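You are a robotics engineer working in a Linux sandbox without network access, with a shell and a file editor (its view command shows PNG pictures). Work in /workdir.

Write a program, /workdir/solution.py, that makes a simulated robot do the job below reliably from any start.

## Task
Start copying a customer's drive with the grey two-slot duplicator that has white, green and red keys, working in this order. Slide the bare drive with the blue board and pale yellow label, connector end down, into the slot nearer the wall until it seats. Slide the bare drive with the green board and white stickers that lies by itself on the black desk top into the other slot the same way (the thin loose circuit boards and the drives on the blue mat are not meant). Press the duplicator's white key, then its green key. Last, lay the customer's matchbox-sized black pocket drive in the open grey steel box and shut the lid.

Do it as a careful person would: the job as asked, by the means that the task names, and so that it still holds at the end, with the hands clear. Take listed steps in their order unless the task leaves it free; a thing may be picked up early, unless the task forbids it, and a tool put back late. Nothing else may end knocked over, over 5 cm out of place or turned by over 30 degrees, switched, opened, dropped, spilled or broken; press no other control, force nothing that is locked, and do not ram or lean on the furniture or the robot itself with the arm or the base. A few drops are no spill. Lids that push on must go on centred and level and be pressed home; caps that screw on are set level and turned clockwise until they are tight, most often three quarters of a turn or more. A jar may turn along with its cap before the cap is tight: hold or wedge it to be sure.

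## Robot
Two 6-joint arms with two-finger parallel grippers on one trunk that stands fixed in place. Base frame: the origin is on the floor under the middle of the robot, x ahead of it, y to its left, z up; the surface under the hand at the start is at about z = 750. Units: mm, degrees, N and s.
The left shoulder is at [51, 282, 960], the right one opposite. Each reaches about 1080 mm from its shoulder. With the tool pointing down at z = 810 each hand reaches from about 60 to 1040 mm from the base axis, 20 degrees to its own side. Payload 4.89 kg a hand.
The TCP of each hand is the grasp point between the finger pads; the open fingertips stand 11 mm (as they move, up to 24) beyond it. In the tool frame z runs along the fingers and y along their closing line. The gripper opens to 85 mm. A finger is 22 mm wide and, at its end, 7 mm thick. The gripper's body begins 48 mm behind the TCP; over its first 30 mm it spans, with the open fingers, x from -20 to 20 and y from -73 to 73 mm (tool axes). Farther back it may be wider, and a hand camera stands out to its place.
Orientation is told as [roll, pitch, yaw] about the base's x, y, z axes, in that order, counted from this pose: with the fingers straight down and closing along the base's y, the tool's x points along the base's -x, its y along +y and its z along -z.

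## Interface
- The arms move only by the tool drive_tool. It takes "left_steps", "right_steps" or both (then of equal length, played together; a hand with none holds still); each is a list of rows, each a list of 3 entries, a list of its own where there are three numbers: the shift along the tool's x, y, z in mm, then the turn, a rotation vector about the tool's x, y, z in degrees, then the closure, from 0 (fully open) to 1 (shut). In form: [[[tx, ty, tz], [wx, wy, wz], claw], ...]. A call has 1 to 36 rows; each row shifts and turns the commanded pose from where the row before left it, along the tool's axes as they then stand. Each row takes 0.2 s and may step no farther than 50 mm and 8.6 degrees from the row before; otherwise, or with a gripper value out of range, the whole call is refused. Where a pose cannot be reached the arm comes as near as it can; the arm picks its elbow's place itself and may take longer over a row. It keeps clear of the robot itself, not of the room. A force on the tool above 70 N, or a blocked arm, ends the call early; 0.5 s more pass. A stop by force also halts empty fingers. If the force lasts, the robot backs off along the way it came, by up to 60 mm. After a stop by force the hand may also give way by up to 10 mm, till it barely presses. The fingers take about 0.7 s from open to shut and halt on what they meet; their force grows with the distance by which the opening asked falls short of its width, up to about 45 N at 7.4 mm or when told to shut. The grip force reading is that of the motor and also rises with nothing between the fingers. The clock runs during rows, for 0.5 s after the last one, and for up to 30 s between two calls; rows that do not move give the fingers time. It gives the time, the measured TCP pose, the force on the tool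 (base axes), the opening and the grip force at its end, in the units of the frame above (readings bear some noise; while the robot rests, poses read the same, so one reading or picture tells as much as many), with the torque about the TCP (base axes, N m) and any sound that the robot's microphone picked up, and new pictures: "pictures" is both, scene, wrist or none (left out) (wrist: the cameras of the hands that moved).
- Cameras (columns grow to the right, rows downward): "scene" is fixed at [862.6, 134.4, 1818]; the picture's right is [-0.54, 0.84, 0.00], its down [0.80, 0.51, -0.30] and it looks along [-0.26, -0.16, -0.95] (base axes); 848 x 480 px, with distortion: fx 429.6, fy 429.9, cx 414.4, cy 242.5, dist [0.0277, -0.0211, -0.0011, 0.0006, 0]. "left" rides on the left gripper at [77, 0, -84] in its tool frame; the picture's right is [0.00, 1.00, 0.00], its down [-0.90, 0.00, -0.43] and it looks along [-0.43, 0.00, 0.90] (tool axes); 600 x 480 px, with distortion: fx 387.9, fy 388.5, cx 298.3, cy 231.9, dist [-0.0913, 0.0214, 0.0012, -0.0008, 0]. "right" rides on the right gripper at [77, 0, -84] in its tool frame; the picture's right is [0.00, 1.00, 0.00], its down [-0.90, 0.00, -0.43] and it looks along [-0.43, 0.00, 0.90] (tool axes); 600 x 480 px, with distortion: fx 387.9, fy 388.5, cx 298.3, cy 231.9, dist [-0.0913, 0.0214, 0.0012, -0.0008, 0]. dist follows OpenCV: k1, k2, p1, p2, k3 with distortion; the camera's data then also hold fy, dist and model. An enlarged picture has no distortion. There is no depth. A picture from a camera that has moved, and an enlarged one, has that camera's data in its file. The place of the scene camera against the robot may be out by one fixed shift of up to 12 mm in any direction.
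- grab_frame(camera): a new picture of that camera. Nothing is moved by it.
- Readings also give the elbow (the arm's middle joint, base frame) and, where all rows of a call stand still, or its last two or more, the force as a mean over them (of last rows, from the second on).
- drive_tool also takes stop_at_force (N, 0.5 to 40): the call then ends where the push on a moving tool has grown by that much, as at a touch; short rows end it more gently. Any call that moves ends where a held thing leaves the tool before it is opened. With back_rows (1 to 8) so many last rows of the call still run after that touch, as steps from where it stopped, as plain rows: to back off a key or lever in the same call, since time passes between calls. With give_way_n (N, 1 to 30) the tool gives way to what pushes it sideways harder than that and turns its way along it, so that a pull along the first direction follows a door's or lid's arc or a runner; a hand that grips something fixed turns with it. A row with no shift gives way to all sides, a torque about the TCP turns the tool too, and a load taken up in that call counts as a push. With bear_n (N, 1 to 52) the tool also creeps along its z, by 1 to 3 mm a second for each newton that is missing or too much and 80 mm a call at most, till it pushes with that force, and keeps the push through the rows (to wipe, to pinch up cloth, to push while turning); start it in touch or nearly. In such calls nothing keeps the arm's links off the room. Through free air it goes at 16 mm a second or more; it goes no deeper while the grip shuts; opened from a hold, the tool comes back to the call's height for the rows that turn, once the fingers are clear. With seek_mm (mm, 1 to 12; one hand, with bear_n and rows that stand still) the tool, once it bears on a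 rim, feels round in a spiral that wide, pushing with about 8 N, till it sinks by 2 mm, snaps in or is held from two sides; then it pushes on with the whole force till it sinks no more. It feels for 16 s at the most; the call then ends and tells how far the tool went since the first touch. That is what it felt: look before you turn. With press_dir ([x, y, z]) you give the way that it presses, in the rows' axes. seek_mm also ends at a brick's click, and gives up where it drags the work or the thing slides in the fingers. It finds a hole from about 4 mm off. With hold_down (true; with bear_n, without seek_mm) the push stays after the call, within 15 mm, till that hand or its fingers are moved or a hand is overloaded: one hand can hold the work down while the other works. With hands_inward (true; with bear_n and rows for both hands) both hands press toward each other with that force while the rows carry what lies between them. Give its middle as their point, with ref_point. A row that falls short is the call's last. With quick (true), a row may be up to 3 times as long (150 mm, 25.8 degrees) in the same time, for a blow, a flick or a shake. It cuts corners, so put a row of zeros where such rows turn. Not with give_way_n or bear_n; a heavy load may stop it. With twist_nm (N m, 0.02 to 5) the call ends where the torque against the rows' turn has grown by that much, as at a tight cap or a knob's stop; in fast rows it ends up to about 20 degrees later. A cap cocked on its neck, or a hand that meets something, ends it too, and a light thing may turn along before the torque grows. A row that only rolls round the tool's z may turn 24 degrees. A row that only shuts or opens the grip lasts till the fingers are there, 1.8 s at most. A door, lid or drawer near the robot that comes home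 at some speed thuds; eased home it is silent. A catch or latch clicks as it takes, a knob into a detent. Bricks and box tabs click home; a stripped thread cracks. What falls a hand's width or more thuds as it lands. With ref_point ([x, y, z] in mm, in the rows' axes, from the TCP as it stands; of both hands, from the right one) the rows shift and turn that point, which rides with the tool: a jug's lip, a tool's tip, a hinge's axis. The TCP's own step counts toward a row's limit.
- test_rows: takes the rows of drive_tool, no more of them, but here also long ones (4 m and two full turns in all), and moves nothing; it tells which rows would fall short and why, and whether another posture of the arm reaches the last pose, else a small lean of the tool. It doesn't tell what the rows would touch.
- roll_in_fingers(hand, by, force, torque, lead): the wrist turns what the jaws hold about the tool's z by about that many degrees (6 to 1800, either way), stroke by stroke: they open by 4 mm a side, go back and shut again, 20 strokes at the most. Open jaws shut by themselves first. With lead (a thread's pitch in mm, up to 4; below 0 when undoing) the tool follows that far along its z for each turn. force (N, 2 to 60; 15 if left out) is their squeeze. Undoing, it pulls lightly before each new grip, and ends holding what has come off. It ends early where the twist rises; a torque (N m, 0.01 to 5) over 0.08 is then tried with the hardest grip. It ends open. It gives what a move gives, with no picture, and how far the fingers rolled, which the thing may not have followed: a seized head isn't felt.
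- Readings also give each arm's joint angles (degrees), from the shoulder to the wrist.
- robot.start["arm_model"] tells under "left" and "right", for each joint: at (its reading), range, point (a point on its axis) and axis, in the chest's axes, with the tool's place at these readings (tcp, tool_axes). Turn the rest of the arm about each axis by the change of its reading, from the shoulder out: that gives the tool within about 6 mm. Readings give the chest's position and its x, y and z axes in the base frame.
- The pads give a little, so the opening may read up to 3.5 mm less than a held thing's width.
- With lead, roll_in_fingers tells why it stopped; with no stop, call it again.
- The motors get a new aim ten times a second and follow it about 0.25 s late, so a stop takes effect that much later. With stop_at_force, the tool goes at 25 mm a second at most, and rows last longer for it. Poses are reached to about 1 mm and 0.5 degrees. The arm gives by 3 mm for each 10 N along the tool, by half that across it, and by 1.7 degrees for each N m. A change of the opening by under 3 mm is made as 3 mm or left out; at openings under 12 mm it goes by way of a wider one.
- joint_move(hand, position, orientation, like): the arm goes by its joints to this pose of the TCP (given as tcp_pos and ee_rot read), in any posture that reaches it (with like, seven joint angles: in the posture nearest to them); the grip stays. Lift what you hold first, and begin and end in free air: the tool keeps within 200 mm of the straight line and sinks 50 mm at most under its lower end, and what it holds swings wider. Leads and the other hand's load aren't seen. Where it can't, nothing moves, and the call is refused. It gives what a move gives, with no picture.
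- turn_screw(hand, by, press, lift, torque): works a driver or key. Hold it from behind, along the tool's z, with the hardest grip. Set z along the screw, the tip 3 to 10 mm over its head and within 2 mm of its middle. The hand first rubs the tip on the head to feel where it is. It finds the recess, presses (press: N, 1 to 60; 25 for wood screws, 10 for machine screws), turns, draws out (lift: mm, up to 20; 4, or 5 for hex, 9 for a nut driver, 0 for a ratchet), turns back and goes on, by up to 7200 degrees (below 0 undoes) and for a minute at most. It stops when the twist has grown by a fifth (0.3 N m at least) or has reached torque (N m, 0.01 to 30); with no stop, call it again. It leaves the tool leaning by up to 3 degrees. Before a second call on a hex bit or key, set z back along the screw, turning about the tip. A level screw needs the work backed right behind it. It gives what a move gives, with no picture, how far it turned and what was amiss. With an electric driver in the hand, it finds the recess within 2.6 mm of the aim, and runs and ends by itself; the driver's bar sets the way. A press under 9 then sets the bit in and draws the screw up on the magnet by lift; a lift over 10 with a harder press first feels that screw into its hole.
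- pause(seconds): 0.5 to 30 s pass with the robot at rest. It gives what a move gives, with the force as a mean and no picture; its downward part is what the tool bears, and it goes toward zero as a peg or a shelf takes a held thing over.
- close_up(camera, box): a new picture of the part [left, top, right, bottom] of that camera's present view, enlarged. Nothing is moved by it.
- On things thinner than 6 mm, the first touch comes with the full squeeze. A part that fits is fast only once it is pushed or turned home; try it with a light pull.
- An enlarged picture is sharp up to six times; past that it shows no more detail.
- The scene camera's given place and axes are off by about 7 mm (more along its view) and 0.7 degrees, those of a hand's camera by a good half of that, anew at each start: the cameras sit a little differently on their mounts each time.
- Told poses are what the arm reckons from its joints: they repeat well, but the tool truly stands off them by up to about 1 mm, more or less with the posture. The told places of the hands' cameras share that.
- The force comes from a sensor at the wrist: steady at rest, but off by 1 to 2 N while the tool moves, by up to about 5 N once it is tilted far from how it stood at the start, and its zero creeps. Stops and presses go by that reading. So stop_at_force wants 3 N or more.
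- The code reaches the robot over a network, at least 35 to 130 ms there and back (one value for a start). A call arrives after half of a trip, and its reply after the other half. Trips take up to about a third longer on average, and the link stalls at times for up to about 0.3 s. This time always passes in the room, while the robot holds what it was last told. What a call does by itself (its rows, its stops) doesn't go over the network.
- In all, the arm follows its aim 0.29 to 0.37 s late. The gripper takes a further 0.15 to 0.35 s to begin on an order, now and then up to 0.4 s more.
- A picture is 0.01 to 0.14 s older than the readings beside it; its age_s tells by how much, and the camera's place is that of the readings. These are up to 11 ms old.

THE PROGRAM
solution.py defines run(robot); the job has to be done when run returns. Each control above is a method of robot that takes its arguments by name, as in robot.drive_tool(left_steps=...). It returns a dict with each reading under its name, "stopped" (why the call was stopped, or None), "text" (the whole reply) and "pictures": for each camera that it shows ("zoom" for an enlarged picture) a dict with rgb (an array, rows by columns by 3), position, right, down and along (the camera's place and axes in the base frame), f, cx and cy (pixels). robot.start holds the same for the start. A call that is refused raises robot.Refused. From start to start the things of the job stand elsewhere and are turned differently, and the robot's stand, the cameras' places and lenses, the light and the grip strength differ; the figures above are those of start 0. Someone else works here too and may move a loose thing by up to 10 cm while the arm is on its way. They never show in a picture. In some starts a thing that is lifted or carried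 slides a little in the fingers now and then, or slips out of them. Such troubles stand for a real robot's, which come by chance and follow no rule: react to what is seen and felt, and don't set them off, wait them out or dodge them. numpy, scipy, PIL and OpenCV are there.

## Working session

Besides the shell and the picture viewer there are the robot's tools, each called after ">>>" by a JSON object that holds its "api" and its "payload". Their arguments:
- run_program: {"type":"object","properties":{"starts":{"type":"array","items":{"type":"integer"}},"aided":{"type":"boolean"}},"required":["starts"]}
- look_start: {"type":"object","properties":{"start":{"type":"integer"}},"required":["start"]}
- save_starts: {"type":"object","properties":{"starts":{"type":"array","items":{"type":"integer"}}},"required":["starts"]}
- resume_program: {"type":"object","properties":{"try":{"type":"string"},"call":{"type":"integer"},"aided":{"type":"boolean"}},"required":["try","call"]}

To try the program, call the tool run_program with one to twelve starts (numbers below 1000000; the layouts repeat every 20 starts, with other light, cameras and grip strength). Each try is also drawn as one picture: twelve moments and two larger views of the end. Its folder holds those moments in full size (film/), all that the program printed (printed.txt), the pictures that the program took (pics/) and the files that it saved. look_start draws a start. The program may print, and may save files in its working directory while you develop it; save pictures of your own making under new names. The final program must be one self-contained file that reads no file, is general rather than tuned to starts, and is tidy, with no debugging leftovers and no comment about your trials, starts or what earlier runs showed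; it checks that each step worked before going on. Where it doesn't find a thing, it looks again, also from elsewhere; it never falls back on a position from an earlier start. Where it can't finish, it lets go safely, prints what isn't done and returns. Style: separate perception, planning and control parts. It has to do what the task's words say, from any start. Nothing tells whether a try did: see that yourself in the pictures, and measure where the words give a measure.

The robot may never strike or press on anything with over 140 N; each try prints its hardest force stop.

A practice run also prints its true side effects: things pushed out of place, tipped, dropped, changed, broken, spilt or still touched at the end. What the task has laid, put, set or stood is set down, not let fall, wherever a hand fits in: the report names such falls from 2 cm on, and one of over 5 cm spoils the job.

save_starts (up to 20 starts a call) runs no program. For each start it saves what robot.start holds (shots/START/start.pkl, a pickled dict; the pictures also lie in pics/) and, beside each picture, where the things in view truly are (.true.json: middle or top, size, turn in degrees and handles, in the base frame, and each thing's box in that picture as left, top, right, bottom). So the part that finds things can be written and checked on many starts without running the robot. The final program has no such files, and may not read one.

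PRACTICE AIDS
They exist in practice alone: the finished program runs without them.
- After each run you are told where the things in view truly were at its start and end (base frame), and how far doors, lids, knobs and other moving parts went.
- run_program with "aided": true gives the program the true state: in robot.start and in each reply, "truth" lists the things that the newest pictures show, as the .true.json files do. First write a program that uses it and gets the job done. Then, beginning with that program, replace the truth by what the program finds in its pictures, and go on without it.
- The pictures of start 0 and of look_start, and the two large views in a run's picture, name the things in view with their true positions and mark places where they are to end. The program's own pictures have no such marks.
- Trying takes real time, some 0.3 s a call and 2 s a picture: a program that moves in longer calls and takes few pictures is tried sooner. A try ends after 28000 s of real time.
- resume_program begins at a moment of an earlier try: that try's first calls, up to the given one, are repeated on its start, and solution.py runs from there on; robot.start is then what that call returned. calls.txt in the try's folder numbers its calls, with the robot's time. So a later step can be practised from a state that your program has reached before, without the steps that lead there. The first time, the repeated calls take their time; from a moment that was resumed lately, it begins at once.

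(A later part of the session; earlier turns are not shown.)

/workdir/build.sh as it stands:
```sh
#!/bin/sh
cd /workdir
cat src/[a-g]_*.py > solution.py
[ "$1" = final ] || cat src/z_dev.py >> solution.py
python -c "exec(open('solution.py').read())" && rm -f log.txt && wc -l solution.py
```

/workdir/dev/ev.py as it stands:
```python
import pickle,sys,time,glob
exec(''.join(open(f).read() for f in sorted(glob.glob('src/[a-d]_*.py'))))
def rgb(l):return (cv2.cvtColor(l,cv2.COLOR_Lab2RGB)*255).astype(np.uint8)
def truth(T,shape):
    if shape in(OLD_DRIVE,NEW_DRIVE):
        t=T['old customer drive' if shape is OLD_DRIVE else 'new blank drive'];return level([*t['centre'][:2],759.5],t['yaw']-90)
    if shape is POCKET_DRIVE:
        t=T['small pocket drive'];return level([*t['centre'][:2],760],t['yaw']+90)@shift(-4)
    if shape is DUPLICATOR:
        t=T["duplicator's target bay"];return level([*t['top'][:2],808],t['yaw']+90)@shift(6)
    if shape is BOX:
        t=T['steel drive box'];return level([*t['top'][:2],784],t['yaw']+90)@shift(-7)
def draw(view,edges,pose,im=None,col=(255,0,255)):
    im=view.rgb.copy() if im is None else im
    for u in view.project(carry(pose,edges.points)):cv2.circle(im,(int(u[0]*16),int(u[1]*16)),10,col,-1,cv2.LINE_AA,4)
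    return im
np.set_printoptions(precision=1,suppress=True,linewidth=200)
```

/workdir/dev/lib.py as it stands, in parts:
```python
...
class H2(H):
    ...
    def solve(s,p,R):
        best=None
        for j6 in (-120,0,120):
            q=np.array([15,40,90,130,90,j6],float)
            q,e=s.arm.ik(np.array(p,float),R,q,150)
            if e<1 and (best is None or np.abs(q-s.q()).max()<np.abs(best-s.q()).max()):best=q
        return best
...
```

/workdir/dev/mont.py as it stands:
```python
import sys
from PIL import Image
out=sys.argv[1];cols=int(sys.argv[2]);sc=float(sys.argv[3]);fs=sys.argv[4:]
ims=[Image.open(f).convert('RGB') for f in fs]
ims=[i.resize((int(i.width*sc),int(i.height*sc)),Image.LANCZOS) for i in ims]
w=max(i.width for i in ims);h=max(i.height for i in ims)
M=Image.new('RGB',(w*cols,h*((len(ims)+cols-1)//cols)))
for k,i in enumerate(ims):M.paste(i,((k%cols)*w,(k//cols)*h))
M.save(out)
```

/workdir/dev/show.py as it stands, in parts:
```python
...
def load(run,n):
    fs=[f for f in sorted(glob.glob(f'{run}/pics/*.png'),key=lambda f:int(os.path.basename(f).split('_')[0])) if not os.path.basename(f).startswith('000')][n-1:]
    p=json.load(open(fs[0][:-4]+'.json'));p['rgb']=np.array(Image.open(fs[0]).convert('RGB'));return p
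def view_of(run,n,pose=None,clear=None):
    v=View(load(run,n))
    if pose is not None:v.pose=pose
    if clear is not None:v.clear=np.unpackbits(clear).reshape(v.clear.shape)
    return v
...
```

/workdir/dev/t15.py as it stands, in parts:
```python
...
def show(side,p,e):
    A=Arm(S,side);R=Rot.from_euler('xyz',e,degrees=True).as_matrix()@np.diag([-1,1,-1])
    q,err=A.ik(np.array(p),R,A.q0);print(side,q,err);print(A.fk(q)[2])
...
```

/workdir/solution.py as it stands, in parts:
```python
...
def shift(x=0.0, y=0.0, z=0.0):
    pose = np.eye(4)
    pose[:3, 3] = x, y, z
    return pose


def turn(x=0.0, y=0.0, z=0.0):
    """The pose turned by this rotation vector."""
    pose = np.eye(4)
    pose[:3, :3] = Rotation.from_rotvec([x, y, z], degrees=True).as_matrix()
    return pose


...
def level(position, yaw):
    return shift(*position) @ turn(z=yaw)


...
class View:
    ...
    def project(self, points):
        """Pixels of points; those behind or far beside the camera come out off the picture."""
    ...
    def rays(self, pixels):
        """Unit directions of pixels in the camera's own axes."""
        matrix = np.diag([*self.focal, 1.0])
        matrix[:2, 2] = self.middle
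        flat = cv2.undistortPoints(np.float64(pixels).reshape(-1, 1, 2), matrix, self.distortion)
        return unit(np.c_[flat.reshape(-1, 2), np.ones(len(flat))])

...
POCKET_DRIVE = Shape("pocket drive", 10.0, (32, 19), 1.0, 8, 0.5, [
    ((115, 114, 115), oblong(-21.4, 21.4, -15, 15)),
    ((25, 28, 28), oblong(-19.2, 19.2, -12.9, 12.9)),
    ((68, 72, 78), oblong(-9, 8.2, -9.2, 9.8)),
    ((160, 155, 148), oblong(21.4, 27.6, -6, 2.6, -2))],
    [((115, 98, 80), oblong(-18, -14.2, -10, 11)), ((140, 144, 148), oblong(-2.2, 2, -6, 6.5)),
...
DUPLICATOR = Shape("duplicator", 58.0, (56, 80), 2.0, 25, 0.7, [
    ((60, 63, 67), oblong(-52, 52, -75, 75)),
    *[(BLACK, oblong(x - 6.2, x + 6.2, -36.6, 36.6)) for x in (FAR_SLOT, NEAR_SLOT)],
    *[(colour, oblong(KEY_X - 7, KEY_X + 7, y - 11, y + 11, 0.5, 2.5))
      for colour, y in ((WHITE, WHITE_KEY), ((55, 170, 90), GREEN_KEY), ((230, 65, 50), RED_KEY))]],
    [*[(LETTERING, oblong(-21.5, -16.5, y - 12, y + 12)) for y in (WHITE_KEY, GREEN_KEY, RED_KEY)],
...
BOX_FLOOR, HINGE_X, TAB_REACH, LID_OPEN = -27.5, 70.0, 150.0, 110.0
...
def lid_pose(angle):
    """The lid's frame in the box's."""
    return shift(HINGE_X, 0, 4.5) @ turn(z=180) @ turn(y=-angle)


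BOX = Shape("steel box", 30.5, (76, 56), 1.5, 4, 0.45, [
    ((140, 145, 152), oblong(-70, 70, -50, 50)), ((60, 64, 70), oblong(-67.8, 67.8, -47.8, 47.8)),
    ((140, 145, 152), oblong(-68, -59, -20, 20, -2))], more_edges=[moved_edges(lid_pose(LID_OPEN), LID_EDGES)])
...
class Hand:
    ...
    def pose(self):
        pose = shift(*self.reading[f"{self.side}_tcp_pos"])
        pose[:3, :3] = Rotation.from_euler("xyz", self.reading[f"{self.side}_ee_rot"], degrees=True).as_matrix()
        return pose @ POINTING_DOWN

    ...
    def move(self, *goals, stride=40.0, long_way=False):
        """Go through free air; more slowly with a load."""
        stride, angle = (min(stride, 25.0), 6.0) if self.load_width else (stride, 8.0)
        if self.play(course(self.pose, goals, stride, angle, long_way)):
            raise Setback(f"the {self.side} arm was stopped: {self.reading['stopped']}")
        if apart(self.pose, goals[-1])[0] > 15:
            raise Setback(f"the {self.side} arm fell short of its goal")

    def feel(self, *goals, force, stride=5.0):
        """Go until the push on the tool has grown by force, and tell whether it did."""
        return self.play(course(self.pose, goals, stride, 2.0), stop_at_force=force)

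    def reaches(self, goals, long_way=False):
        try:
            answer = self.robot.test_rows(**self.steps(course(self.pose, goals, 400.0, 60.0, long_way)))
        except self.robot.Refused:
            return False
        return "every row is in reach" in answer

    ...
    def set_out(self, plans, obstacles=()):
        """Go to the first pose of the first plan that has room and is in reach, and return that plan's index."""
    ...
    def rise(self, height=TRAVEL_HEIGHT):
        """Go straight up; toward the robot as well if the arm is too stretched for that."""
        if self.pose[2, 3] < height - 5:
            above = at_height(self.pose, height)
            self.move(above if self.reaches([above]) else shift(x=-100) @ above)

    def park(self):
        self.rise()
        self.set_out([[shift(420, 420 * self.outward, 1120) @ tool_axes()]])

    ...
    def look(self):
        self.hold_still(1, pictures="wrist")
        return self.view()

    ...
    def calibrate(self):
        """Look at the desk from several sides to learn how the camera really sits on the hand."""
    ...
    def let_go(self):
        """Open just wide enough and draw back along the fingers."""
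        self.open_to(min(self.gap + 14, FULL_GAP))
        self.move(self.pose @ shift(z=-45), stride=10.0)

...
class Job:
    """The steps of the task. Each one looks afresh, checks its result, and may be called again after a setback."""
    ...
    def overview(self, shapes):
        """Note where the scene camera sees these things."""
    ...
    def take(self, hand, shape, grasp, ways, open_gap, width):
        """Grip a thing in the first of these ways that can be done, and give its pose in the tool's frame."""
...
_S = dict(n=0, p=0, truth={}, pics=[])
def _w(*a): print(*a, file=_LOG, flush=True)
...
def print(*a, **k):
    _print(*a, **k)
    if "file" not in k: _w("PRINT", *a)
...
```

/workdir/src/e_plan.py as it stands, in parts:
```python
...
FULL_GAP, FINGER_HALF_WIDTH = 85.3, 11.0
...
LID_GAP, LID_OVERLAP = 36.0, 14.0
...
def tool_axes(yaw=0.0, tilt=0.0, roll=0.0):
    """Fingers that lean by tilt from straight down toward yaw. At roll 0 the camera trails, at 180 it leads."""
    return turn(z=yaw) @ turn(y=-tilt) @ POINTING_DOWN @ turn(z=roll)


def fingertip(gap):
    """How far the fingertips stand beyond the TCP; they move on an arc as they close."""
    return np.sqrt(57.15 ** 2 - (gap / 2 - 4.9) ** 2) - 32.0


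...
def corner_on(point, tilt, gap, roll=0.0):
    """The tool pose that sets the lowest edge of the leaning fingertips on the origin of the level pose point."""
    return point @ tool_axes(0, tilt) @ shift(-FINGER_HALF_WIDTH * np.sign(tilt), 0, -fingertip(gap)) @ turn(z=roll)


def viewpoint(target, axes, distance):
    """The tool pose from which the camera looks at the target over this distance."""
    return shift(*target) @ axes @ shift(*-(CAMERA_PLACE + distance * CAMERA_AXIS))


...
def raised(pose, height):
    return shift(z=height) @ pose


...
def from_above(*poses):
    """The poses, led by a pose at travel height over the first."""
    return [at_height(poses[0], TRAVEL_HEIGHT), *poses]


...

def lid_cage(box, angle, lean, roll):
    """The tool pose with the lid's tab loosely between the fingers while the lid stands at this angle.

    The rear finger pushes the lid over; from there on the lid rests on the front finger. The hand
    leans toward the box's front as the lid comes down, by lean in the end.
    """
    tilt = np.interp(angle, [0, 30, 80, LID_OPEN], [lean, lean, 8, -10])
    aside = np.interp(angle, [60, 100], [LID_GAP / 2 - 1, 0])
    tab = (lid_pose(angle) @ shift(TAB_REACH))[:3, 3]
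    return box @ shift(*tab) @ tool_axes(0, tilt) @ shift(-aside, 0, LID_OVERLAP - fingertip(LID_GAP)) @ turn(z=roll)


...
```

```bash
cd /workdir; cp -r src src_v2; python - <<'E'
import re
p='src/e_plan.py';s=open(p).read()
a=s.index('def lid_cage');
s=s[:a]+'''def lid_cage(box, angle, lean, sideways, roll):
    """The tool pose with the lid's tab loosely between the fingers while the lid stands at this angle.

    The rear finger pushes the lid over; from there on the lid rests on the front finger. The hand
    leans toward the box's front as the lid comes down, by lean in the end, and to the side by sideways.
    """
    tilt = np.interp(angle, [0, 30, 80, LID_OPEN], [lean, lean, 8, -10])
    cant = np.interp(angle, [30, 80], [sideways, 0])
    aside = np.interp(angle, [60, 100], [LID_GAP / 2 - 1, 0])
    overlap = LID_OVERLAP - FINGER_HALF_WIDTH * abs(np.sin(np.radians(cant)))
    tab = box @ shift(*(lid_pose(angle) @ shift(TAB_REACH))[:3, 3])
    return tab @ tool_axes(0, tilt) @ turn(x=cant) @ shift(-aside, 0, overlap - fingertip(LID_GAP)) @ turn(z=roll)


def lid_stroke(box, angle, lean, sideways, roll):
    """Tool poses along the lid's arc until it is nearly shut, out from under the tab, and away."""
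    arc = [lid_cage(box, part, lean, sideways, roll) for part in (*np.linspace(angle, 8, 11), 1.5)]
    free = shift(*-(5 + LID_OVERLAP * np.sin(np.radians(lean))) * box[:3, 0]) @ arc[-1]
    return [*arc, free, raised(shift(*-5 * box[:3, 0]) @ free, 50)]
'''
open(p,'w').write(s)
E
cat > dev/exp2.py <<'E'

def _run(robot):
    job=Job(robot);job.right.park();job.left.park();hand=job.right
    job.overview([POCKET_DRIVE,BOX,DUPLICATOR])
    # lamp and monitor
    for h,tg in((job.right,(930,-350,1100)),(job.left,(800,400,1050))):
        for y in (-120,80):
            p=np.array([520,tg[1]+(y if h is job.right else -y)*1+ (120 if h is job.right else -120),1250.]);d=np.array(tg)-p
            T=viewpoint(tg,tool_axes(np.degrees(np.arctan2(d[1],d[0])),np.degrees(np.arctan2(np.hypot(*d[:2]),-d[2]))-25.5),np.linalg.norm(d))
            try: h.set_out([[T]]);h.look()
            except NoWay: _w("noway")
        h.park()
    hand.calibrate()
    g=lambda p,gap,t,r: corner_on(p@shift(z=-10),t,gap,r)
    held=job.take(hand,POCKET_DRIVE,g,[(42,0),(42,180)],46,30)
    hand.move(raised(hand.pose,40))
    P=hand.pose@held
    Q=shift(680,-20,800)@turn(y=115)
    hand.move(shift(680,-20,810)@np.linalg.inv(held),shift(680,-20,810)@turn(y=60)@np.linalg.inv(held),Q@np.linalg.inv(held))
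    hand.feel(raised(hand.pose,-40),force=4,stride=2)
    hand.let_go();hand.rise()
    for ax,d in((tool_axes(),300),(tool_axes(0,15),170),(tool_axes(60,15),130)):
        hand.move(viewpoint((695,-20,755),ax,d)); hand.look()
    _w(_S["truth"]["small pocket drive"])
    hand.rise();hand.move(shift(420,-120,1040)@tool_axes())
    B=[(420,-107,-94),(386,-103,40),(387,-123,71),(355,-33,12),(396,-124,54),(379,-39,53),(336,-131,-32),(397,-207,71),(385,-64,78),(381,-156,26),(340,-130,30),(340,-200,20),(340,-60,45),(350,20,60),(340,-200,60)]
    for b in B:
        box=level([b[0],b[1],780.5],b[2])@shift(-7);out=[]
        for lean,side in((35,0),(28,0),(30,25),(30,-25),(20,0),(20,25),(20,-25),(12,0)):
            out.append(f"{lean},{side}:"+"".join("y" if any(hand.reaches(from_above(*lid_stroke(box,110,lean,side,r)),lw) for lw in (False,)) else "-" for r in (90,-90)))
        print(b,*out)
E
./build.sh; cat dev/exp2.py >> solution.py
```

```text
1315 solution.py
```

>>> {"api": "run_program", "payload": {"starts": [103], "aided": true}}

```text
start 103: the program ran to its end; ended at 87 s after 51 calls; force stops 0; side effects: none; picture: runs/020_start103/film.png
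truly, at the start (base frame, mm): old customer drive middle [850.0, 50.0, 755.0], turned 90.0 degrees; duplicator's source bay top [1048.0, 50.0, 772.0], turned -90.0 degrees; new blank drive middle [690.0, 90.0, 755.0], turned 90.0 degrees; duplicator's target bay top [1014.0, 50.0, 772.0], turned -90.0 degrees; duplicator power key middle [985.0, 94.0, 809.0], slid to -0.0 (shut 0.0, open 2.0); duplicator clone key middle [985.0, 50.0, 809.0], slid to -0.0 (shut 0.0, open 2.0); small pocket drive middle [854.0, -140.0, 755.0], turned -90.0 degrees; steel drive box top [355.0, -33.0, 753.0], turned -78.0 degrees; steel box lid middle [441.0, -14.0, 854.0], turned to 110.0 degrees (shut 0.0, open 110.0); box lock screw middle [455.0, -16.0, 898.0], turned to -0.0 degrees (shut 0.0, open 90.0); black adapter plug middle [545.0, 244.0, 754.0], turned -160.0 degrees; marker pen middle [525.0, 90.0, 759.0], turned -84.0 degrees; black rubber bumper middle [620.0, 180.0, 753.0], turned -60.0 degrees; black rubber bumper middle [632.0, 158.0, 753.0], turned 10.0 degrees; free grey cable end middle [677.0, 245.0, 753.0], turned 172.0 degrees; folded blue wiping cloth middle [590.0, -135.0, 753.0], its own corners [[503.0, -71.0, 751.0], [503.0, -78.0, 753.0], [507.0, -76.0, 754.0], [511.0, -73.0, 756.0]], 27% lying open
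truly, at the end (base frame, mm): old customer drive middle [850.0, 50.0, 755.0], turned 90.0 degrees; duplicator's source bay top [1048.0, 50.0, 772.0], turned -90.0 degrees; new blank drive middle [690.0, 90.0, 755.0], turned 90.0 degrees; duplicator's target bay top [1014.0, 50.0, 772.0], turned -90.0 degrees; duplicator power key middle [985.0, 94.0, 809.0], slid to -0.0 (shut 0.0, open 2.0); duplicator clone key middle [985.0, 50.0, 809.0], slid to -0.0 (shut 0.0, open 2.0); small pocket drive middle [854.0, -140.0, 755.0], turned -90.0 degrees; steel drive box top [355.0, -33.0, 753.0], turned -78.0 degrees; steel box lid middle [441.0, -14.0, 854.0], turned to 110.0 degrees (shut 0.0, open 110.0); stray screw middle [795.0, -210.0, 752.0], turned 40.0 degrees; spare screw middle [760.0, -228.0, 755.0], turned -89.0 degrees; spare screw middle [750.0, -228.0, 755.0], turned -84.0 degrees; white screw pot middle [750.0, -235.0, 770.0], turned -90.0 degrees; spare screw middle [760.0, -242.0, 755.0], turned -81.0 degrees; job card middle [745.0, -50.0, 750.0], turned -6.0 degrees; spare screw middle [740.0, -228.0, 755.0], turned -100.0 degrees
truly, parts that move: duplicator power key slides from 0 (shut) to 2 (open) mm: -0 at the start, -0 to -0 on the way, -0 at the end; duplicator clone key slides from 0 (shut) to 2 (open) mm: -0 at the start, -0 to -0 on the way, -0 at the end; steel box lid turns from 0 (shut) to 110 (open) degrees: 110 at the start, 110 to 110 on the way, 110 at the end; box lock screw turns from 0 (shut) to 90 (open) degrees: -0 at the start, -0 to -0 on the way, -0 at the end; kitchen scale tare button slides from 0 (shut) to 2 (open) mm: -0 at the start, -0 to -0 on the way, -0 at the end; mouse main button slides from 0 (shut) to 1 (open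) mm: -0 at the start, -0 to -0 on the way, -0 at the end; mouse menu button slides from 0 (shut) to 1 (open) mm: -0 at the start, -0 to -0 on the way, -0 at the end; keyboard right arrow key slides from 0 (shut) to 3 (open) mm: -0 at the start, -0 to -0 on the way, -0 at the end
 in run
    try: _run(_Robot(robot))
         ~~~~^^^^^^^^^^^^^^^
  File "solution.py", line 1330, in _run
    held=job.take(hand,POCKET_DRIVE,g,[(42,0),(42,180)],46,30)
  File "solution.py", line 1015, in take
    pose = self.close_in(hand, shape, lambda seen: grasp(seen, open_gap, *way), (110, 35))
  File "solution.py", line 949, in close_in
    self.find_again(hand.look(), shape)
    ~~~~~~~~~~~~~~~^^^^^^^^^^^^^^^^^^^^
  File "solution.py", line 941, in find_again
    raise Setback(f"the {shape.name} is no longer where it was")
<run_path>.Setback: the pocket drive is no longer where it was
```

```bash
cd /workdir; tail -18 runs/020_start103/log.txt | cut -c1-200 | head -9; F=$(ls runs/020_start103/pics/*_{left,right}.png | grep -v /000 | sort); python dev/mont.py pics/a.png 3 1 $(echo "$F" | head -4) $(echo "$F" | tail -2); echo $F
```

```text
    p15 pocket drive OK like 0.76 sup 0.68 shown 1.00 moved [0.8 0.3 0.1 0.  0.  0.2] err [-1.5  1.1  0.1  0.   0.   0.1]
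#50 t86 r move<close_in<take n2 [ 842.1 -138.7  808.6] [ -0.1 -42.1   0. ] F [-2.1 -1.   1.2] gap 46.4 j6 9.8 
    p16 pocket drive NO like 0.29 sup 0.54 shown 1.00 moved [-4.  -0.3  0.3  0.   0.  -0.3] err [-5.5  0.8  0.4  0.   0.  -0.2]
Traceback (most recent call last):
  File "solution.py", line 1313, in run
    try: _run(_Robot(robot))
         ~~~~^^^^^^^^^^^^^^^
  File "solution.py", line 1330, in _run
    held=job.take(hand,POCKET_DRIVE,g,[(42,0),(42,180)],46,30)
runs/020_start103/pics/013_right.png runs/020_start103/pics/016_right.png runs/020_start103/pics/023_left.png runs/020_start103/pics/026_left.png runs/020_start103/pics/032_right.png runs/020_start103/pics/036_right.png runs/020_start103/pics/039_right.png runs/020_start103/pics/043_right.png runs/020_start103/pics/047_right.png runs/020_start103/pics/050_right.png runs/020_start103/pics/054_right.png runs/020_start103/pics/060_right.png runs/020_start103/pics/062_right.png
```

View /workdir/pics/a.png

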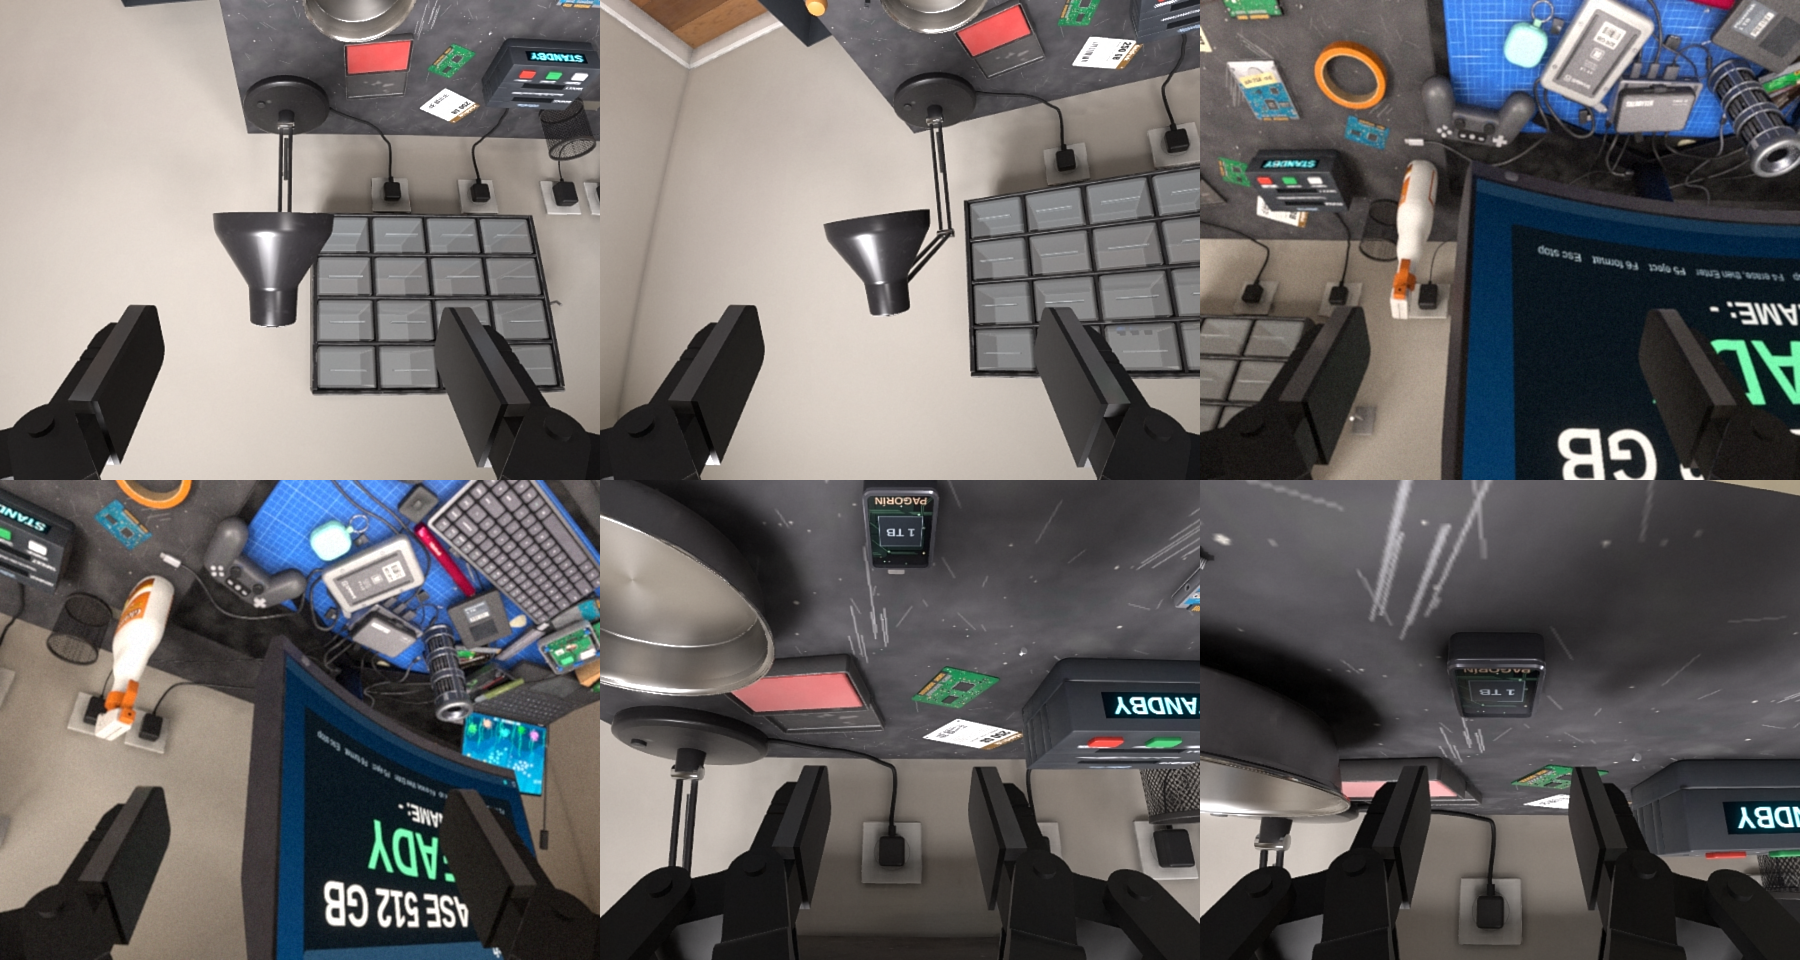

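```bash
cd /workdir; cat > dev/t16.py <<'E'
exec(open('dev/show.py').read().split("if __name__")[0])
run='runs/020_start103'
def tri(n,m,a,b):
    v,w=view_of(run,n),view_of(run,m);A=np.zeros((3,3));B=np.zeros(3)
    for V,p in((v,a),(w,b)):
        d=V.pose[:3,:3]@V.rays([p])[0];M=np.eye(3)-np.outer(d,d);A+=M;B+=M@V.pose[:3,3]
    return np.linalg.solve(A,B).round()
fs=[f for f in sorted(glob.glob(f'{run}/pics/*.png')) if '/000' not in f];print([os.path.basename(f) for f in fs][:8])
k=[i for i,f in enumerate(fs) if '013_' in f][0]+1
print('rim',tri(k,k+1,(273,215),(276,217)),'left',tri(k,k+1,(213,214),(224,224)),'right',tri(k,k+1,(333,214),(329,210)),'top',tri(k,k+1,(272,322),(291,312)))
print('monitor',tri(k+2,k+3,(273,166),(286,157)),tri(k+2,k+3,(264,178),(272,170)),'bottle top',tri(k+2,k+3,(199,312),(115,250)))
v=view_of(run,k+2);print(v.pose[:3,3])
for z in (1000,1100,1200):
    P=np.array([[x,y,z] for x in range(760,840,10) for y in range(300,420,5)],float)
    px=v.project(P);print(z,P[np.argmin(np.abs(px[:,0]-(264-(px[:,1]-178)*0.065))+0.1*np.abs(P[:,0]-800))])
E
python dev/t16.py; sed -i 's/\[(42,0),(42,180)\]/[(42,180)]/; s/^    for h,tg in((job.right.*/    for h,tg in():/' dev/exp2.py; ./build.sh; cat dev/exp2.py >> solution.py
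```

```text
['005_zoom.png', '006_zoom.png', '008_zoom.png', '013_right.png', '016_right.png', '023_left.png', '026_left.png', '032_right.png']
rim [ 925. -378. 1078.] left [ 901. -441. 1086.] right [ 933. -309. 1075.] top [ 972. -379. 1192.]
monitor [791. 376. 973.] [802. 367. 984.] bottle top [1024.  262. 1023.]
[ 520.7  398.7 1252.5]
1000 [ 810.  365. 1000.]
1100 [ 810.  365. 1100.]
1200 [ 810.  365. 1200.]
1315 solution.py
```

>>> {"api": "run_program", "payload": {"starts": [103], "aided": true}}

```text
start 103: the program ran to its end; ended at 96 s after 45 calls; force stops 0; side effects: none; picture: runs/021_start103/film.png
truly, at the start (base frame, mm): old customer drive middle [850.0, 50.0, 755.0], turned 90.0 degrees; duplicator's source bay top [1048.0, 50.0, 772.0], turned -90.0 degrees; new blank drive middle [690.0, 90.0, 755.0], turned 90.0 degrees; duplicator's target bay top [1014.0, 50.0, 772.0], turned -90.0 degrees; duplicator power key middle [985.0, 94.0, 809.0], slid to -0.0 (shut 0.0, open 2.0); duplicator clone key middle [985.0, 50.0, 809.0], slid to -0.0 (shut 0.0, open 2.0); small pocket drive middle [854.0, -140.0, 755.0], turned -90.0 degrees; steel drive box top [355.0, -33.0, 753.0], turned -78.0 degrees; steel box lid middle [441.0, -14.0, 854.0], turned to 110.0 degrees (shut 0.0, open 110.0); box lock screw middle [455.0, -16.0, 898.0], turned to -0.0 degrees (shut 0.0, open 90.0); black adapter plug middle [545.0, 244.0, 754.0], turned -160.0 degrees; marker pen middle [525.0, 90.0, 759.0], turned -84.0 degrees; black rubber bumper middle [620.0, 180.0, 753.0], turned -60.0 degrees; black rubber bumper middle [632.0, 158.0, 753.0], turned 10.0 degrees; free grey cable end middle [677.0, 245.0, 753.0], turned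 172.0 degrees; folded blue wiping cloth middle [590.0, -135.0, 753.0], its own corners [[503.0, -71.0, 751.0], [503.0, -78.0, 753.0], [507.0, -76.0, 754.0], [511.0, -73.0, 756.0]], 27% lying open
truly, at the end (base frame, mm): old customer drive middle [850.0, 50.0, 755.0], turned 90.0 degrees; duplicator's source bay top [1048.0, 50.0, 772.0], turned -90.0 degrees; new blank drive middle [690.0, 90.0, 755.0], turned 90.0 degrees; duplicator's target bay top [1014.0, 50.0, 772.0], turned -90.0 degrees; duplicator power key middle [985.0, 94.0, 809.0], slid to -0.0 (shut 0.0, open 2.0); duplicator clone key middle [985.0, 50.0, 809.0], slid to -0.0 (shut 0.0, open 2.0); small pocket drive middle [639.0, -22.0, 757.0], turned -80.0 degrees; steel drive box top [353.0, -27.0, 753.0], turned -73.0 degrees; steel box lid middle [437.0, -1.0, 854.0], turned to 110.0 degrees (shut 0.0, open 110.0); stray screw middle [650.0, -35.0, 752.0], turned -80.0 degrees; job card middle [745.0, -50.0, 750.0], turned -6.0 degrees; folded blue wiping cloth middle [590.0, -135.0, 753.0], its own corners [[503.0, -71.0, 751.0], [503.0, -78.0, 753.0], [507.0, -76.0, 754.0], [511.0, -73.0, 756.0]], 27% lying open; black rubber bumper middle [632.0, 158.0, 753.0], turned 10.0 degrees; marker pen middle [525.0, 90.0, 759.0], turned -84.0 degrees; spare screw middle [740.0, -228.0, 755.0], turned -100.0 degrees; spare screw middle [750.0, -228.0, 755.0], turned -84.0 degrees
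truly, parts that move: duplicator power key slides from 0 (shut) to 2 (open) mm: -0 at the start, -0 to -0 on the way, -0 at the end; duplicator clone key slides from 0 (shut) to 2 (open) mm: -0 at the start, -0 to -0 on the way, -0 at the end; steel box lid turns from 0 (shut) to 110 (open) degrees: 110 at the start, 110 to 110 on the way, 110 at the end; box lock screw turns from 0 (shut) to 90 (open) degrees: -0 at the start, -0 to -0 on the way, -0 at the end; kitchen scale tare button slides from 0 (shut) to 2 (open) mm: -0 at the start, -0 to -0 on the way, -0 at the end; mouse main button slides from 0 (shut) to 1 (open) mm: -0 at the start, -0 to -0 on the way, -0 at the end; mouse menu button slides from 0 (shut) to 1 (open) mm: -0 at the start, -0 to -0 on the way, -0 at the end; keyboard right arrow key slides from 0 (shut) to 3 (open) mm: -0 at the start, -0 to -0 on the way, -0 at the end
Traceback (most recent call last):
  File "solution.py", line 1313, in run
    try: _run(_Robot(robot))
         ~~~~^^^^^^^^^^^^^^^
  File "solution.py", line 1336, in _run
    hand.let_go();hand.rise()
    ~~~~~~~~~~~^^
  File "solution.py", line 867, in let_go
    self.move(self.pose @ shift(z=-45), stride=10.0)
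    ~~~~~~~~~^^^^^^^^^^^^^^^^^^^^^^^^^^^^^^^^^^^^^^^
  File "solution.py", line 764, in move
    raise Setback(f"the {self.side} arm fell short of its goal")
<run_path>.Setback: the right arm fell short of its goal
```

```bash
cd /workdir; tail -3 runs/021_start103/calls.txt; python - <<'E'
s=open('dev/exp2.py').read()
a=s.index('    job=Job');b=s.index('    for ax,d in')
open('dev/exp3.py','w').write(s[:a]+'    job=Job(robot);hand=job.right;hand.move(shift(640,-20,1000)@tool_axes())\n'+s[b:].replace('695,-20','639,-22'))
import json,glob
for s in range(20):
    T=json.load(open(glob.glob(f'/workdir/shots/{s}/pics/*scene*.true.json')[0]))
    T = T if isinstance(T,list) else T.get('things',T)
    d={t['name']:t for t in T}
    g=lambda n:(d[n].get('top',d[n].get('centre'))[:2],d[n].get('yaw')) if n in d else None
    print(s,g("duplicator's target bay"),g('old customer drive'),g('new blank drive'),g('small pocket drive'),g('kitchen scale'))
E
./build.sh; cat dev/exp3.py >> solution.py
```

```text
43 93.8 s drive_tool
44 95.4 s drive_tool
45 96.5 s drive_tool
0 ([1014.0, 50.0], -90.0) ([850.0, 50.0], 90.0) ([690.0, 90.0], 90.0) ([854.0, -140.0], -90.0) ([625.0, -355.0], -97.0)
1 ([1014.0, 50.0], -90.0) ([850.0, 50.0], 90.0) ([690.0, 90.0], 90.0) ([854.0, -140.0], -90.0) None
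2 ([1014.0, 50.0], -90.0) ([850.0, 50.0], 90.0) ([690.0, 90.0], 90.0) ([854.0, -140.0], -90.0) ([625.0, -355.0], -97.0)
3 ([1014.0, 50.0], -90.0) ([850.0, 50.0], 90.0) ([690.0, 90.0], 90.0) ([854.0, -140.0], -90.0) ([625.0, -355.0], -97.0)
4 ([1014.0, 50.0], -90.0) ([850.0, 50.0], 90.0) ([690.0, 90.0], 90.0) ([854.0, -140.0], -90.0) None
5 ([1014.0, 50.0], -90.0) ([850.0, 50.0], 90.0) ([690.0, 90.0], 90.0) ([854.0, -140.0], -90.0) ([625.0, -355.0], -97.0)
6 ([1014.0, 50.0], -90.0) ([850.0, 50.0], 90.0) ([690.0, 90.0], 90.0) ([854.0, -140.0], -90.0) ([625.0, -355.0], -97.0)
7 ([975.0, 52.0], -93.0) ([850.0, 50.0], 90.0) ([690.0, 90.0], 90.0) ([854.0, -140.0], -90.0) None
8 ([1014.0, 100.0], -90.0) ([850.0, 100.0], 90.0) ([690.0, 140.0], 90.0) ([854.0, -90.0], -90.0) ([625.0, -305.0], -97.0)
9 ([1007.0, 46.0], -84.0) ([850.0, 50.0], 90.0) ([690.0, 90.0], 90.0) ([854.0, -140.0], -90.0) None
10 ([1014.0, 100.0], -90.0) ([850.0, 100.0], 90.0) ([690.0, 140.0], 90.0) ([854.0, -90.0], -90.0) ([625.0, -305.0], -97.0)
11 ([995.0, -9.0], -95.0) ([850.0, 0.0], 90.0) ([690.0, 40.0], 90.0) ([854.0, -190.0], -90.0) None
12 ([1014.0, 50.0], -90.0) ([850.0, 50.0], 90.0) ([690.0, 90.0], 90.0) ([854.0, -140.0], -90.0) None
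13 ([1014.0, 100.0], -90.0) ([850.0, 100.0], 90.0) ([690.0, 140.0], 90.0) ([854.0, -90.0], -90.0) None
14 ([1014.0, 50.0], -90.0) ([850.0, 50.0], 90.0) ([690.0, 90.0], 90.0) ([854.0, -140.0], -90.0) None
15 ([1014.0, 50.0], -90.0) ([850.0, 50.0], 90.0) ([690.0, 90.0], 90.0) ([854.0, -140.0], -90.0) ([625.0, -355.0], -97.0)
16 ([1014.0, 50.0], -90.0) ([850.0, 50.0], 90.0) ([690.0, 90.0], 90.0) ([854.0, -140.0], -90.0) ([625.0, -355.0], -97.0)
17 ([1000.0, -15.0], -101.0) ([850.0, 0.0], 90.0) ([690.0, 40.0], 90.0) ([854.0, -190.0], -90.0) None
18 ([1014.0, 100.0], -90.0) ([850.0, 100.0], 90.0) ([690.0, 140.0], 90.0) ([854.0, -90.0], -90.0) ([625.0, -305.0], -97.0)
19 ([1014.0, 150.0], -90.0) ([850.0, 150.0], 90.0) ([690.0, 190.0], 90.0) ([854.0, -40.0], -90.0) ([625.0, -255.0], -97.0)
1315 solution.py
```

>>> {"api": "resume_program", "payload": {"try": "021_start103", "call": 45, "aided": true}}

```text
start 103: the program ran to its end; ended at 98 s after 2 calls; force stops 0; side effects: none; picture: runs/022_start103/film.png
truly, at the start (base frame, mm): old customer drive middle [850.0, 50.0, 755.0], turned 90.0 degrees; duplicator's source bay top [1048.0, 50.0, 772.0], turned -90.0 degrees; new blank drive middle [690.0, 90.0, 755.0], turned 90.0 degrees; duplicator's target bay top [1014.0, 50.0, 772.0], turned -90.0 degrees; duplicator power key middle [985.0, 94.0, 809.0], slid to -0.0 (shut 0.0, open 2.0); duplicator clone key middle [985.0, 50.0, 809.0], slid to -0.0 (shut 0.0, open 2.0); small pocket drive middle [854.0, -140.0, 755.0], turned -90.0 degrees; steel drive box top [355.0, -33.0, 753.0], turned -78.0 degrees; steel box lid middle [441.0, -14.0, 854.0], turned to 110.0 degrees (shut 0.0, open 110.0); box lock screw middle [455.0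, -16.0, 898.0], turned to -0.0 degrees (shut 0.0, open 90.0); black adapter plug middle [545.0, 244.0, 754.0], turned -160.0 degrees; marker pen middle [525.0, 90.0, 759.0], turned -84.0 degrees; black rubber bumper middle [620.0, 180.0, 753.0], turned -60.0 degrees; black rubber bumper middle [632.0, 158.0, 753.0], turned 10.0 degrees; free grey cable end middle [677.0, 245.0, 753.0], turned 172.0 degrees; folded blue wiping cloth middle [590.0, -135.0, 753.0], its own corners [[503.0, -71.0, 751.0], [503.0, -78.0, 753.0], [507.0, -76.0, 754.0], [511.0, -73.0, 756.0]], 27% lying open
truly, at the end (base frame, mm): old customer drive middle [850.0, 50.0, 755.0], turned 90.0 degrees; duplicator's source bay top [1048.0, 50.0, 772.0], turned -90.0 degrees; new blank drive middle [690.0, 90.0, 755.0], turned 90.0 degrees; duplicator's target bay top [1014.0, 50.0, 772.0], turned -90.0 degrees; duplicator power key middle [985.0, 94.0, 809.0], slid to -0.0 (shut 0.0, open 2.0); duplicator clone key middle [985.0, 50.0, 809.0], slid to -0.0 (shut 0.0, open 2.0); small pocket drive middle [639.0, -22.0, 757.0], turned -80.0 degrees; steel drive box top [353.0, -27.0, 753.0], turned -73.0 degrees; steel box lid middle [437.0, -1.0, 854.0], turned to 110.0 degrees (shut 0.0, open 110.0); stray screw middle [650.0, -35.0, 752.0], turned -80.0 degrees; job card middle [745.0, -50.0, 750.0], turned -6.0 degrees; folded blue wiping cloth middle [590.0, -135.0, 753.0], its own corners [[503.0, -71.0, 751.0], [503.0, -78.0, 753.0], [507.0, -76.0, 754.0], [511.0, -73.0, 756.0]], 27% lying open; black rubber bumper middle [632.0, 158.0, 753.0], turned 10.0 degrees; marker pen middle [525.0, 90.0, 759.0], turned -84.0 degrees; black rubber bumper middle [620.0, 180.0, 753.0], turned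 -60.0 degrees; white screw pot middle [750.0, -235.0, 770.0], turned -90.0 degrees
truly, parts that move: duplicator power key slides from 0 (shut) to 2 (open) mm: -0 at the start, -0 to -0 on the way, -0 at the end; duplicator clone key slides from 0 (shut) to 2 (open) mm: -0 at the start, -0 to -0 on the way, -0 at the end; steel box lid turns from 0 (shut) to 110 (open) degrees: 110 at the start, 110 to 110 on the way, 110 at the end; box lock screw turns from 0 (shut) to 90 (open) degrees: -0 at the start, -0 to -0 on the way, -0 at the end; kitchen scale tare button slides from 0 (shut) to 2 (open) mm: -0 at the start, -0 to -0 on the way, -0 at the end; mouse main button slides from 0 (shut) to 1 (open) mm: -0 at the start, -0 to -0 on the way, -0 at the end; mouse menu button slides from 0 (shut) to 1 (open) mm: -0 at the start, -0 to -0 on the way, -0 at the end; keyboard right arrow key slides from 0 (shut) to 3 (open) mm: -0 at the start, -0 to -0 on the way, -0 at the end
Traceback (most recent call last):
  File "solution.py", line 1313, in run
    try: _run(_Robot(robot))
         ~~~~^^^^^^^^^^^^^^^
  File "solution.py", line 1318, in _run
    job=Job(robot);hand=job.right;hand.move(shift(640,-20,1000)@tool_axes())
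                                  ~~~~~~~~~^^^^^^^^^^^^^^^^^^^^^^^^^^^^^^^^^
  File "solution.py", line 764, in move
    raise Setback(f"the {self.side} arm fell short of its goal")
<run_path>.Setback: the right arm fell short of its goal
```

```bash
cd /workdir; tail -14 runs/021_start103/log.txt | head -5 | cut -c1-330; head -3 runs/022_start103/log.txt | cut -c1-400; sed -i 's/hand.move(shift(640,-20,1000)@tool_axes())/hand.reading=robot.joint_move(hand="right",position=[600,-100,1000],orientation=[0,0,0],like=[8,20,0,90,110,90,8]);_w(hand.reading["text"])/' dev/exp3.py; ./build.sh; cat dev/exp3.py >> solution.py
```

```text
Traceback (most recent call last):
  File "solution.py", line 1313, in run
    try: _run(_Robot(robot))
         ~~~~^^^^^^^^^^^^^^^
  File "solution.py", line 1336, in _run
#2 t98 r move<_run_module_as_main n24 [692.9 -20.8 807.2] [  -8.1  -41.  -168.1] F [ 5.3  1.5 -1.4] gap 43.5 j6 -175.3  right hand out of reach, approached as far as the arm can: row 2 (row 2: joint 6 at its en
Traceback (most recent call last):
  File "solution.py", line 1313, in run
1315 solution.py
```

>>> {"api": "resume_program", "payload": {"try": "022_start103", "call": 46, "aided": true}}

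```text
start 103: the program ran to its end; ended at 128 s after 250 calls; force stops 0; side effects: none; picture: runs/023_start103/film.png
truly, at the start (base frame, mm): old customer drive middle [850.0, 50.0, 755.0], turned 90.0 degrees; duplicator's source bay top [1048.0, 50.0, 772.0], turned -90.0 degrees; new blank drive middle [690.0, 90.0, 755.0], turned 90.0 degrees; duplicator's target bay top [1014.0, 50.0, 772.0], turned -90.0 degrees; duplicator power key middle [985.0, 94.0, 809.0], slid to -0.0 (shut 0.0, open 2.0); duplicator clone key middle [985.0, 50.0, 809.0], slid to -0.0 (shut 0.0, open 2.0); small pocket drive middle [854.0, -140.0, 755.0], turned -90.0 degrees; steel drive box top [355.0, -33.0, 753.0], turned -78.0 degrees; steel box lid middle [441.0, -14.0, 854.0], turned to 110.0 degrees (shut 0.0, open 110.0); box lock screw middle [455.0, -16.0, 898.0], turned to -0.0 degrees (shut 0.0, open 90.0); black adapter plug middle [545.0, 244.0, 754.0], turned -160.0 degrees; marker pen middle [525.0, 90.0, 759.0], turned -84.0 degrees; black rubber bumper middle [620.0, 180.0, 753.0], turned -60.0 degrees; black rubber bumper middle [632.0, 158.0, 753.0], turned 10.0 degrees; free grey cable end middle [677.0, 245.0, 753.0], turned 172.0 degrees; folded blue wiping cloth middle [590.0, -135.0, 753.0], its own corners [[503.0, -71.0, 751.0], [503.0, -78.0, 753.0], [507.0, -76.0, 754.0], [511.0, -73.0, 756.0]], 27% lying open
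truly, at the end (base frame, mm): old customer drive middle [850.0, 50.0, 755.0], turned 90.0 degrees; duplicator's source bay top [1048.0, 50.0, 772.0], turned -90.0 degrees; new blank drive middle [690.0, 90.0, 755.0], turned 90.0 degrees; duplicator's target bay top [1014.0, 50.0, 772.0], turned -90.0 degrees; duplicator power key middle [985.0, 94.0, 809.0], slid to -0.0 (shut 0.0, open 2.0); duplicator clone key middle [985.0, 50.0, 809.0], slid to -0.0 (shut 0.0, open 2.0); small pocket drive middle [639.0, -22.0, 757.0], turned -80.0 degrees; steel drive box top [353.0, -27.0, 753.0], turned -73.0 degrees; steel box lid middle [437.0, -1.0, 854.0], turned to 110.0 degrees (shut 0.0, open 110.0); box lock screw middle [451.0, -2.0, 898.0], turned to -0.0 degrees (shut 0.0, open 90.0); steel drive box middle [346.0, -29.0, 767.0], turned -73.0 degrees; folded blue wiping cloth middle [590.0, -135.0, 753.0], its own corners [[503.0, -71.0, 751.0], [503.0, -78.0, 753.0], [507.0, -76.0, 754.0], [511.0, -73.0, 756.0]], 27% lying open; marker pen middle [525.0, 90.0, 759.0], turned -84.0 degrees; mouse main button middle [624.0, 446.0, 787.0], slid to -0.0 (shut 0.0, open 1.0); mouse menu button middle [625.0, 422.0, 787.0], slid to -0.0 (shut 0.0, open 1.0); keyboard right arrow key middle [564.0, 528.0, 771.0], slid to -0.0 (shut 0.0, open 3.0)
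truly, parts that move: duplicator power key slides from 0 (shut) to 2 (open) mm: -0 at the start, -0 to -0 on the way, -0 at the end; duplicator clone key slides from 0 (shut) to 2 (open) mm: -0 at the start, -0 to -0 on the way, -0 at the end; steel box lid turns from 0 (shut) to 110 (open) degrees: 110 at the start, 110 to 110 on the way, 110 at the end; box lock screw turns from 0 (shut) to 90 (open) degrees: -0 at the start, -0 to -0 on the way, -0 at the end; mouse main button slides from 0 (shut) to 1 (open) mm: -0 at the start, -0 to -0 on the way, -0 at the end; mouse menu button slides from 0 (shut) to 1 (open) mm: -0 at the start, -0 to -0 on the way, -0 at the end; keyboard right arrow key slides from 0 (shut) to 3 (open) mm: -0 at the start, -0 to -0 on the way, -0 at the end
(420, -107, -94) 35,0:yy 28,0:yy 30,25:yy 30,-25:yy 20,0:yy 20,25:yy 20,-25:yy 12,0:yy
(386, -103, 40) 35,0:-- 28,0:-- 30,25:yy 30,-25:-- 20,0:yy 20,25:yy 20,-25:yy 12,0:yy
(387, -123, 71) 35,0:-- 28,0:yy 30,25:-- 30,-25:y- 20,0:yy 20,25:-- 20,-25:yy 12,0:yy
(355, -33, 12) 35,0:yy 28,0:yy 30,25:yy 30,-25:yy 20,0:yy 20,25:yy 20,-25:yy 12,0:yy
(396, -124, 54) 35,0:-- 28,0:-- 30,25:-- 30,-25:yy 20,0:yy 20,25:yy 20,-25:yy 12,0:yy
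(379, -39, 53) 35,0:-- 28,0:yy 30,25:yy 30,-25:yy 20,0:yy 20,25:yy 20,-25:yy 12,0:yy
(336, -131, -32) 35,0:-y 28,0:-y 30,25:-y 30,-25:yy 20,0:yy 20,25:-y 20,-25:yy 12,0:yy
(397, -207, 71) 35,0:-- 28,0:y- 30,25:-- 30,-25:y- 20,0:y- 20,25:-- 20,-25:y- 12,0:yy
(385, -64, 78) 35,0:yy 28,0:yy 30,25:-- 30,-25:y- 20,0:yy 20,25:yy 20,-25:yy 12,0:yy
(381, -156, 26) 35,0:-- 28,0:-- 30,25:yy 30,-25:-- 20,0:-- 20,25:yy 20,-25:-- 12,0:yy
(340, -130, 30) 35,0:-- 28,0:-- 30,25:yy 30,-25:-- 20,0:-- 20,25:yy 20,-25:-- 12,0:yy
(340, -200, 20) 35,0:-- 28,0:-- 30,25:-- 30,-25:-- 20,0:-- 20,25:yy 20,-25:-- 12,0:--
(340, -60, 45) 35,0:-- 28,0:-- 30,25:yy 30,-25:-- 20,0:yy 20,25:yy 20,-25:yy 12,0:yy
(350, 20, 60) 35,0:yy 28,0:yy 30,25:yy 30,-25:yy 20,0:yy 20,25:yy 20,-25:yy 12,0:yy
(340, -200, 60) 35,0:-- 28,0:-- 30,25:-- 30,-25:y- 20,0:-- 20,25:-- 20,-25:y- 12,0:--
```

```bash
cd /workdir; grep "small pocket" runs/023_start103/log.txt | cut -c1-250; python dev/mont.py pics/a.png 3 1 $(ls runs/023_start103/pics/*_right.png | tail -3)
```

```text
{'name': 'small pocket drive', 'centre': [639.0, -22.0, 757.0], 'size': [30.0, 50.0, 10.0], 'yaw': -80.0, 'tilt': 10, 'foot_top_z': [750.0, 765.0]}
```

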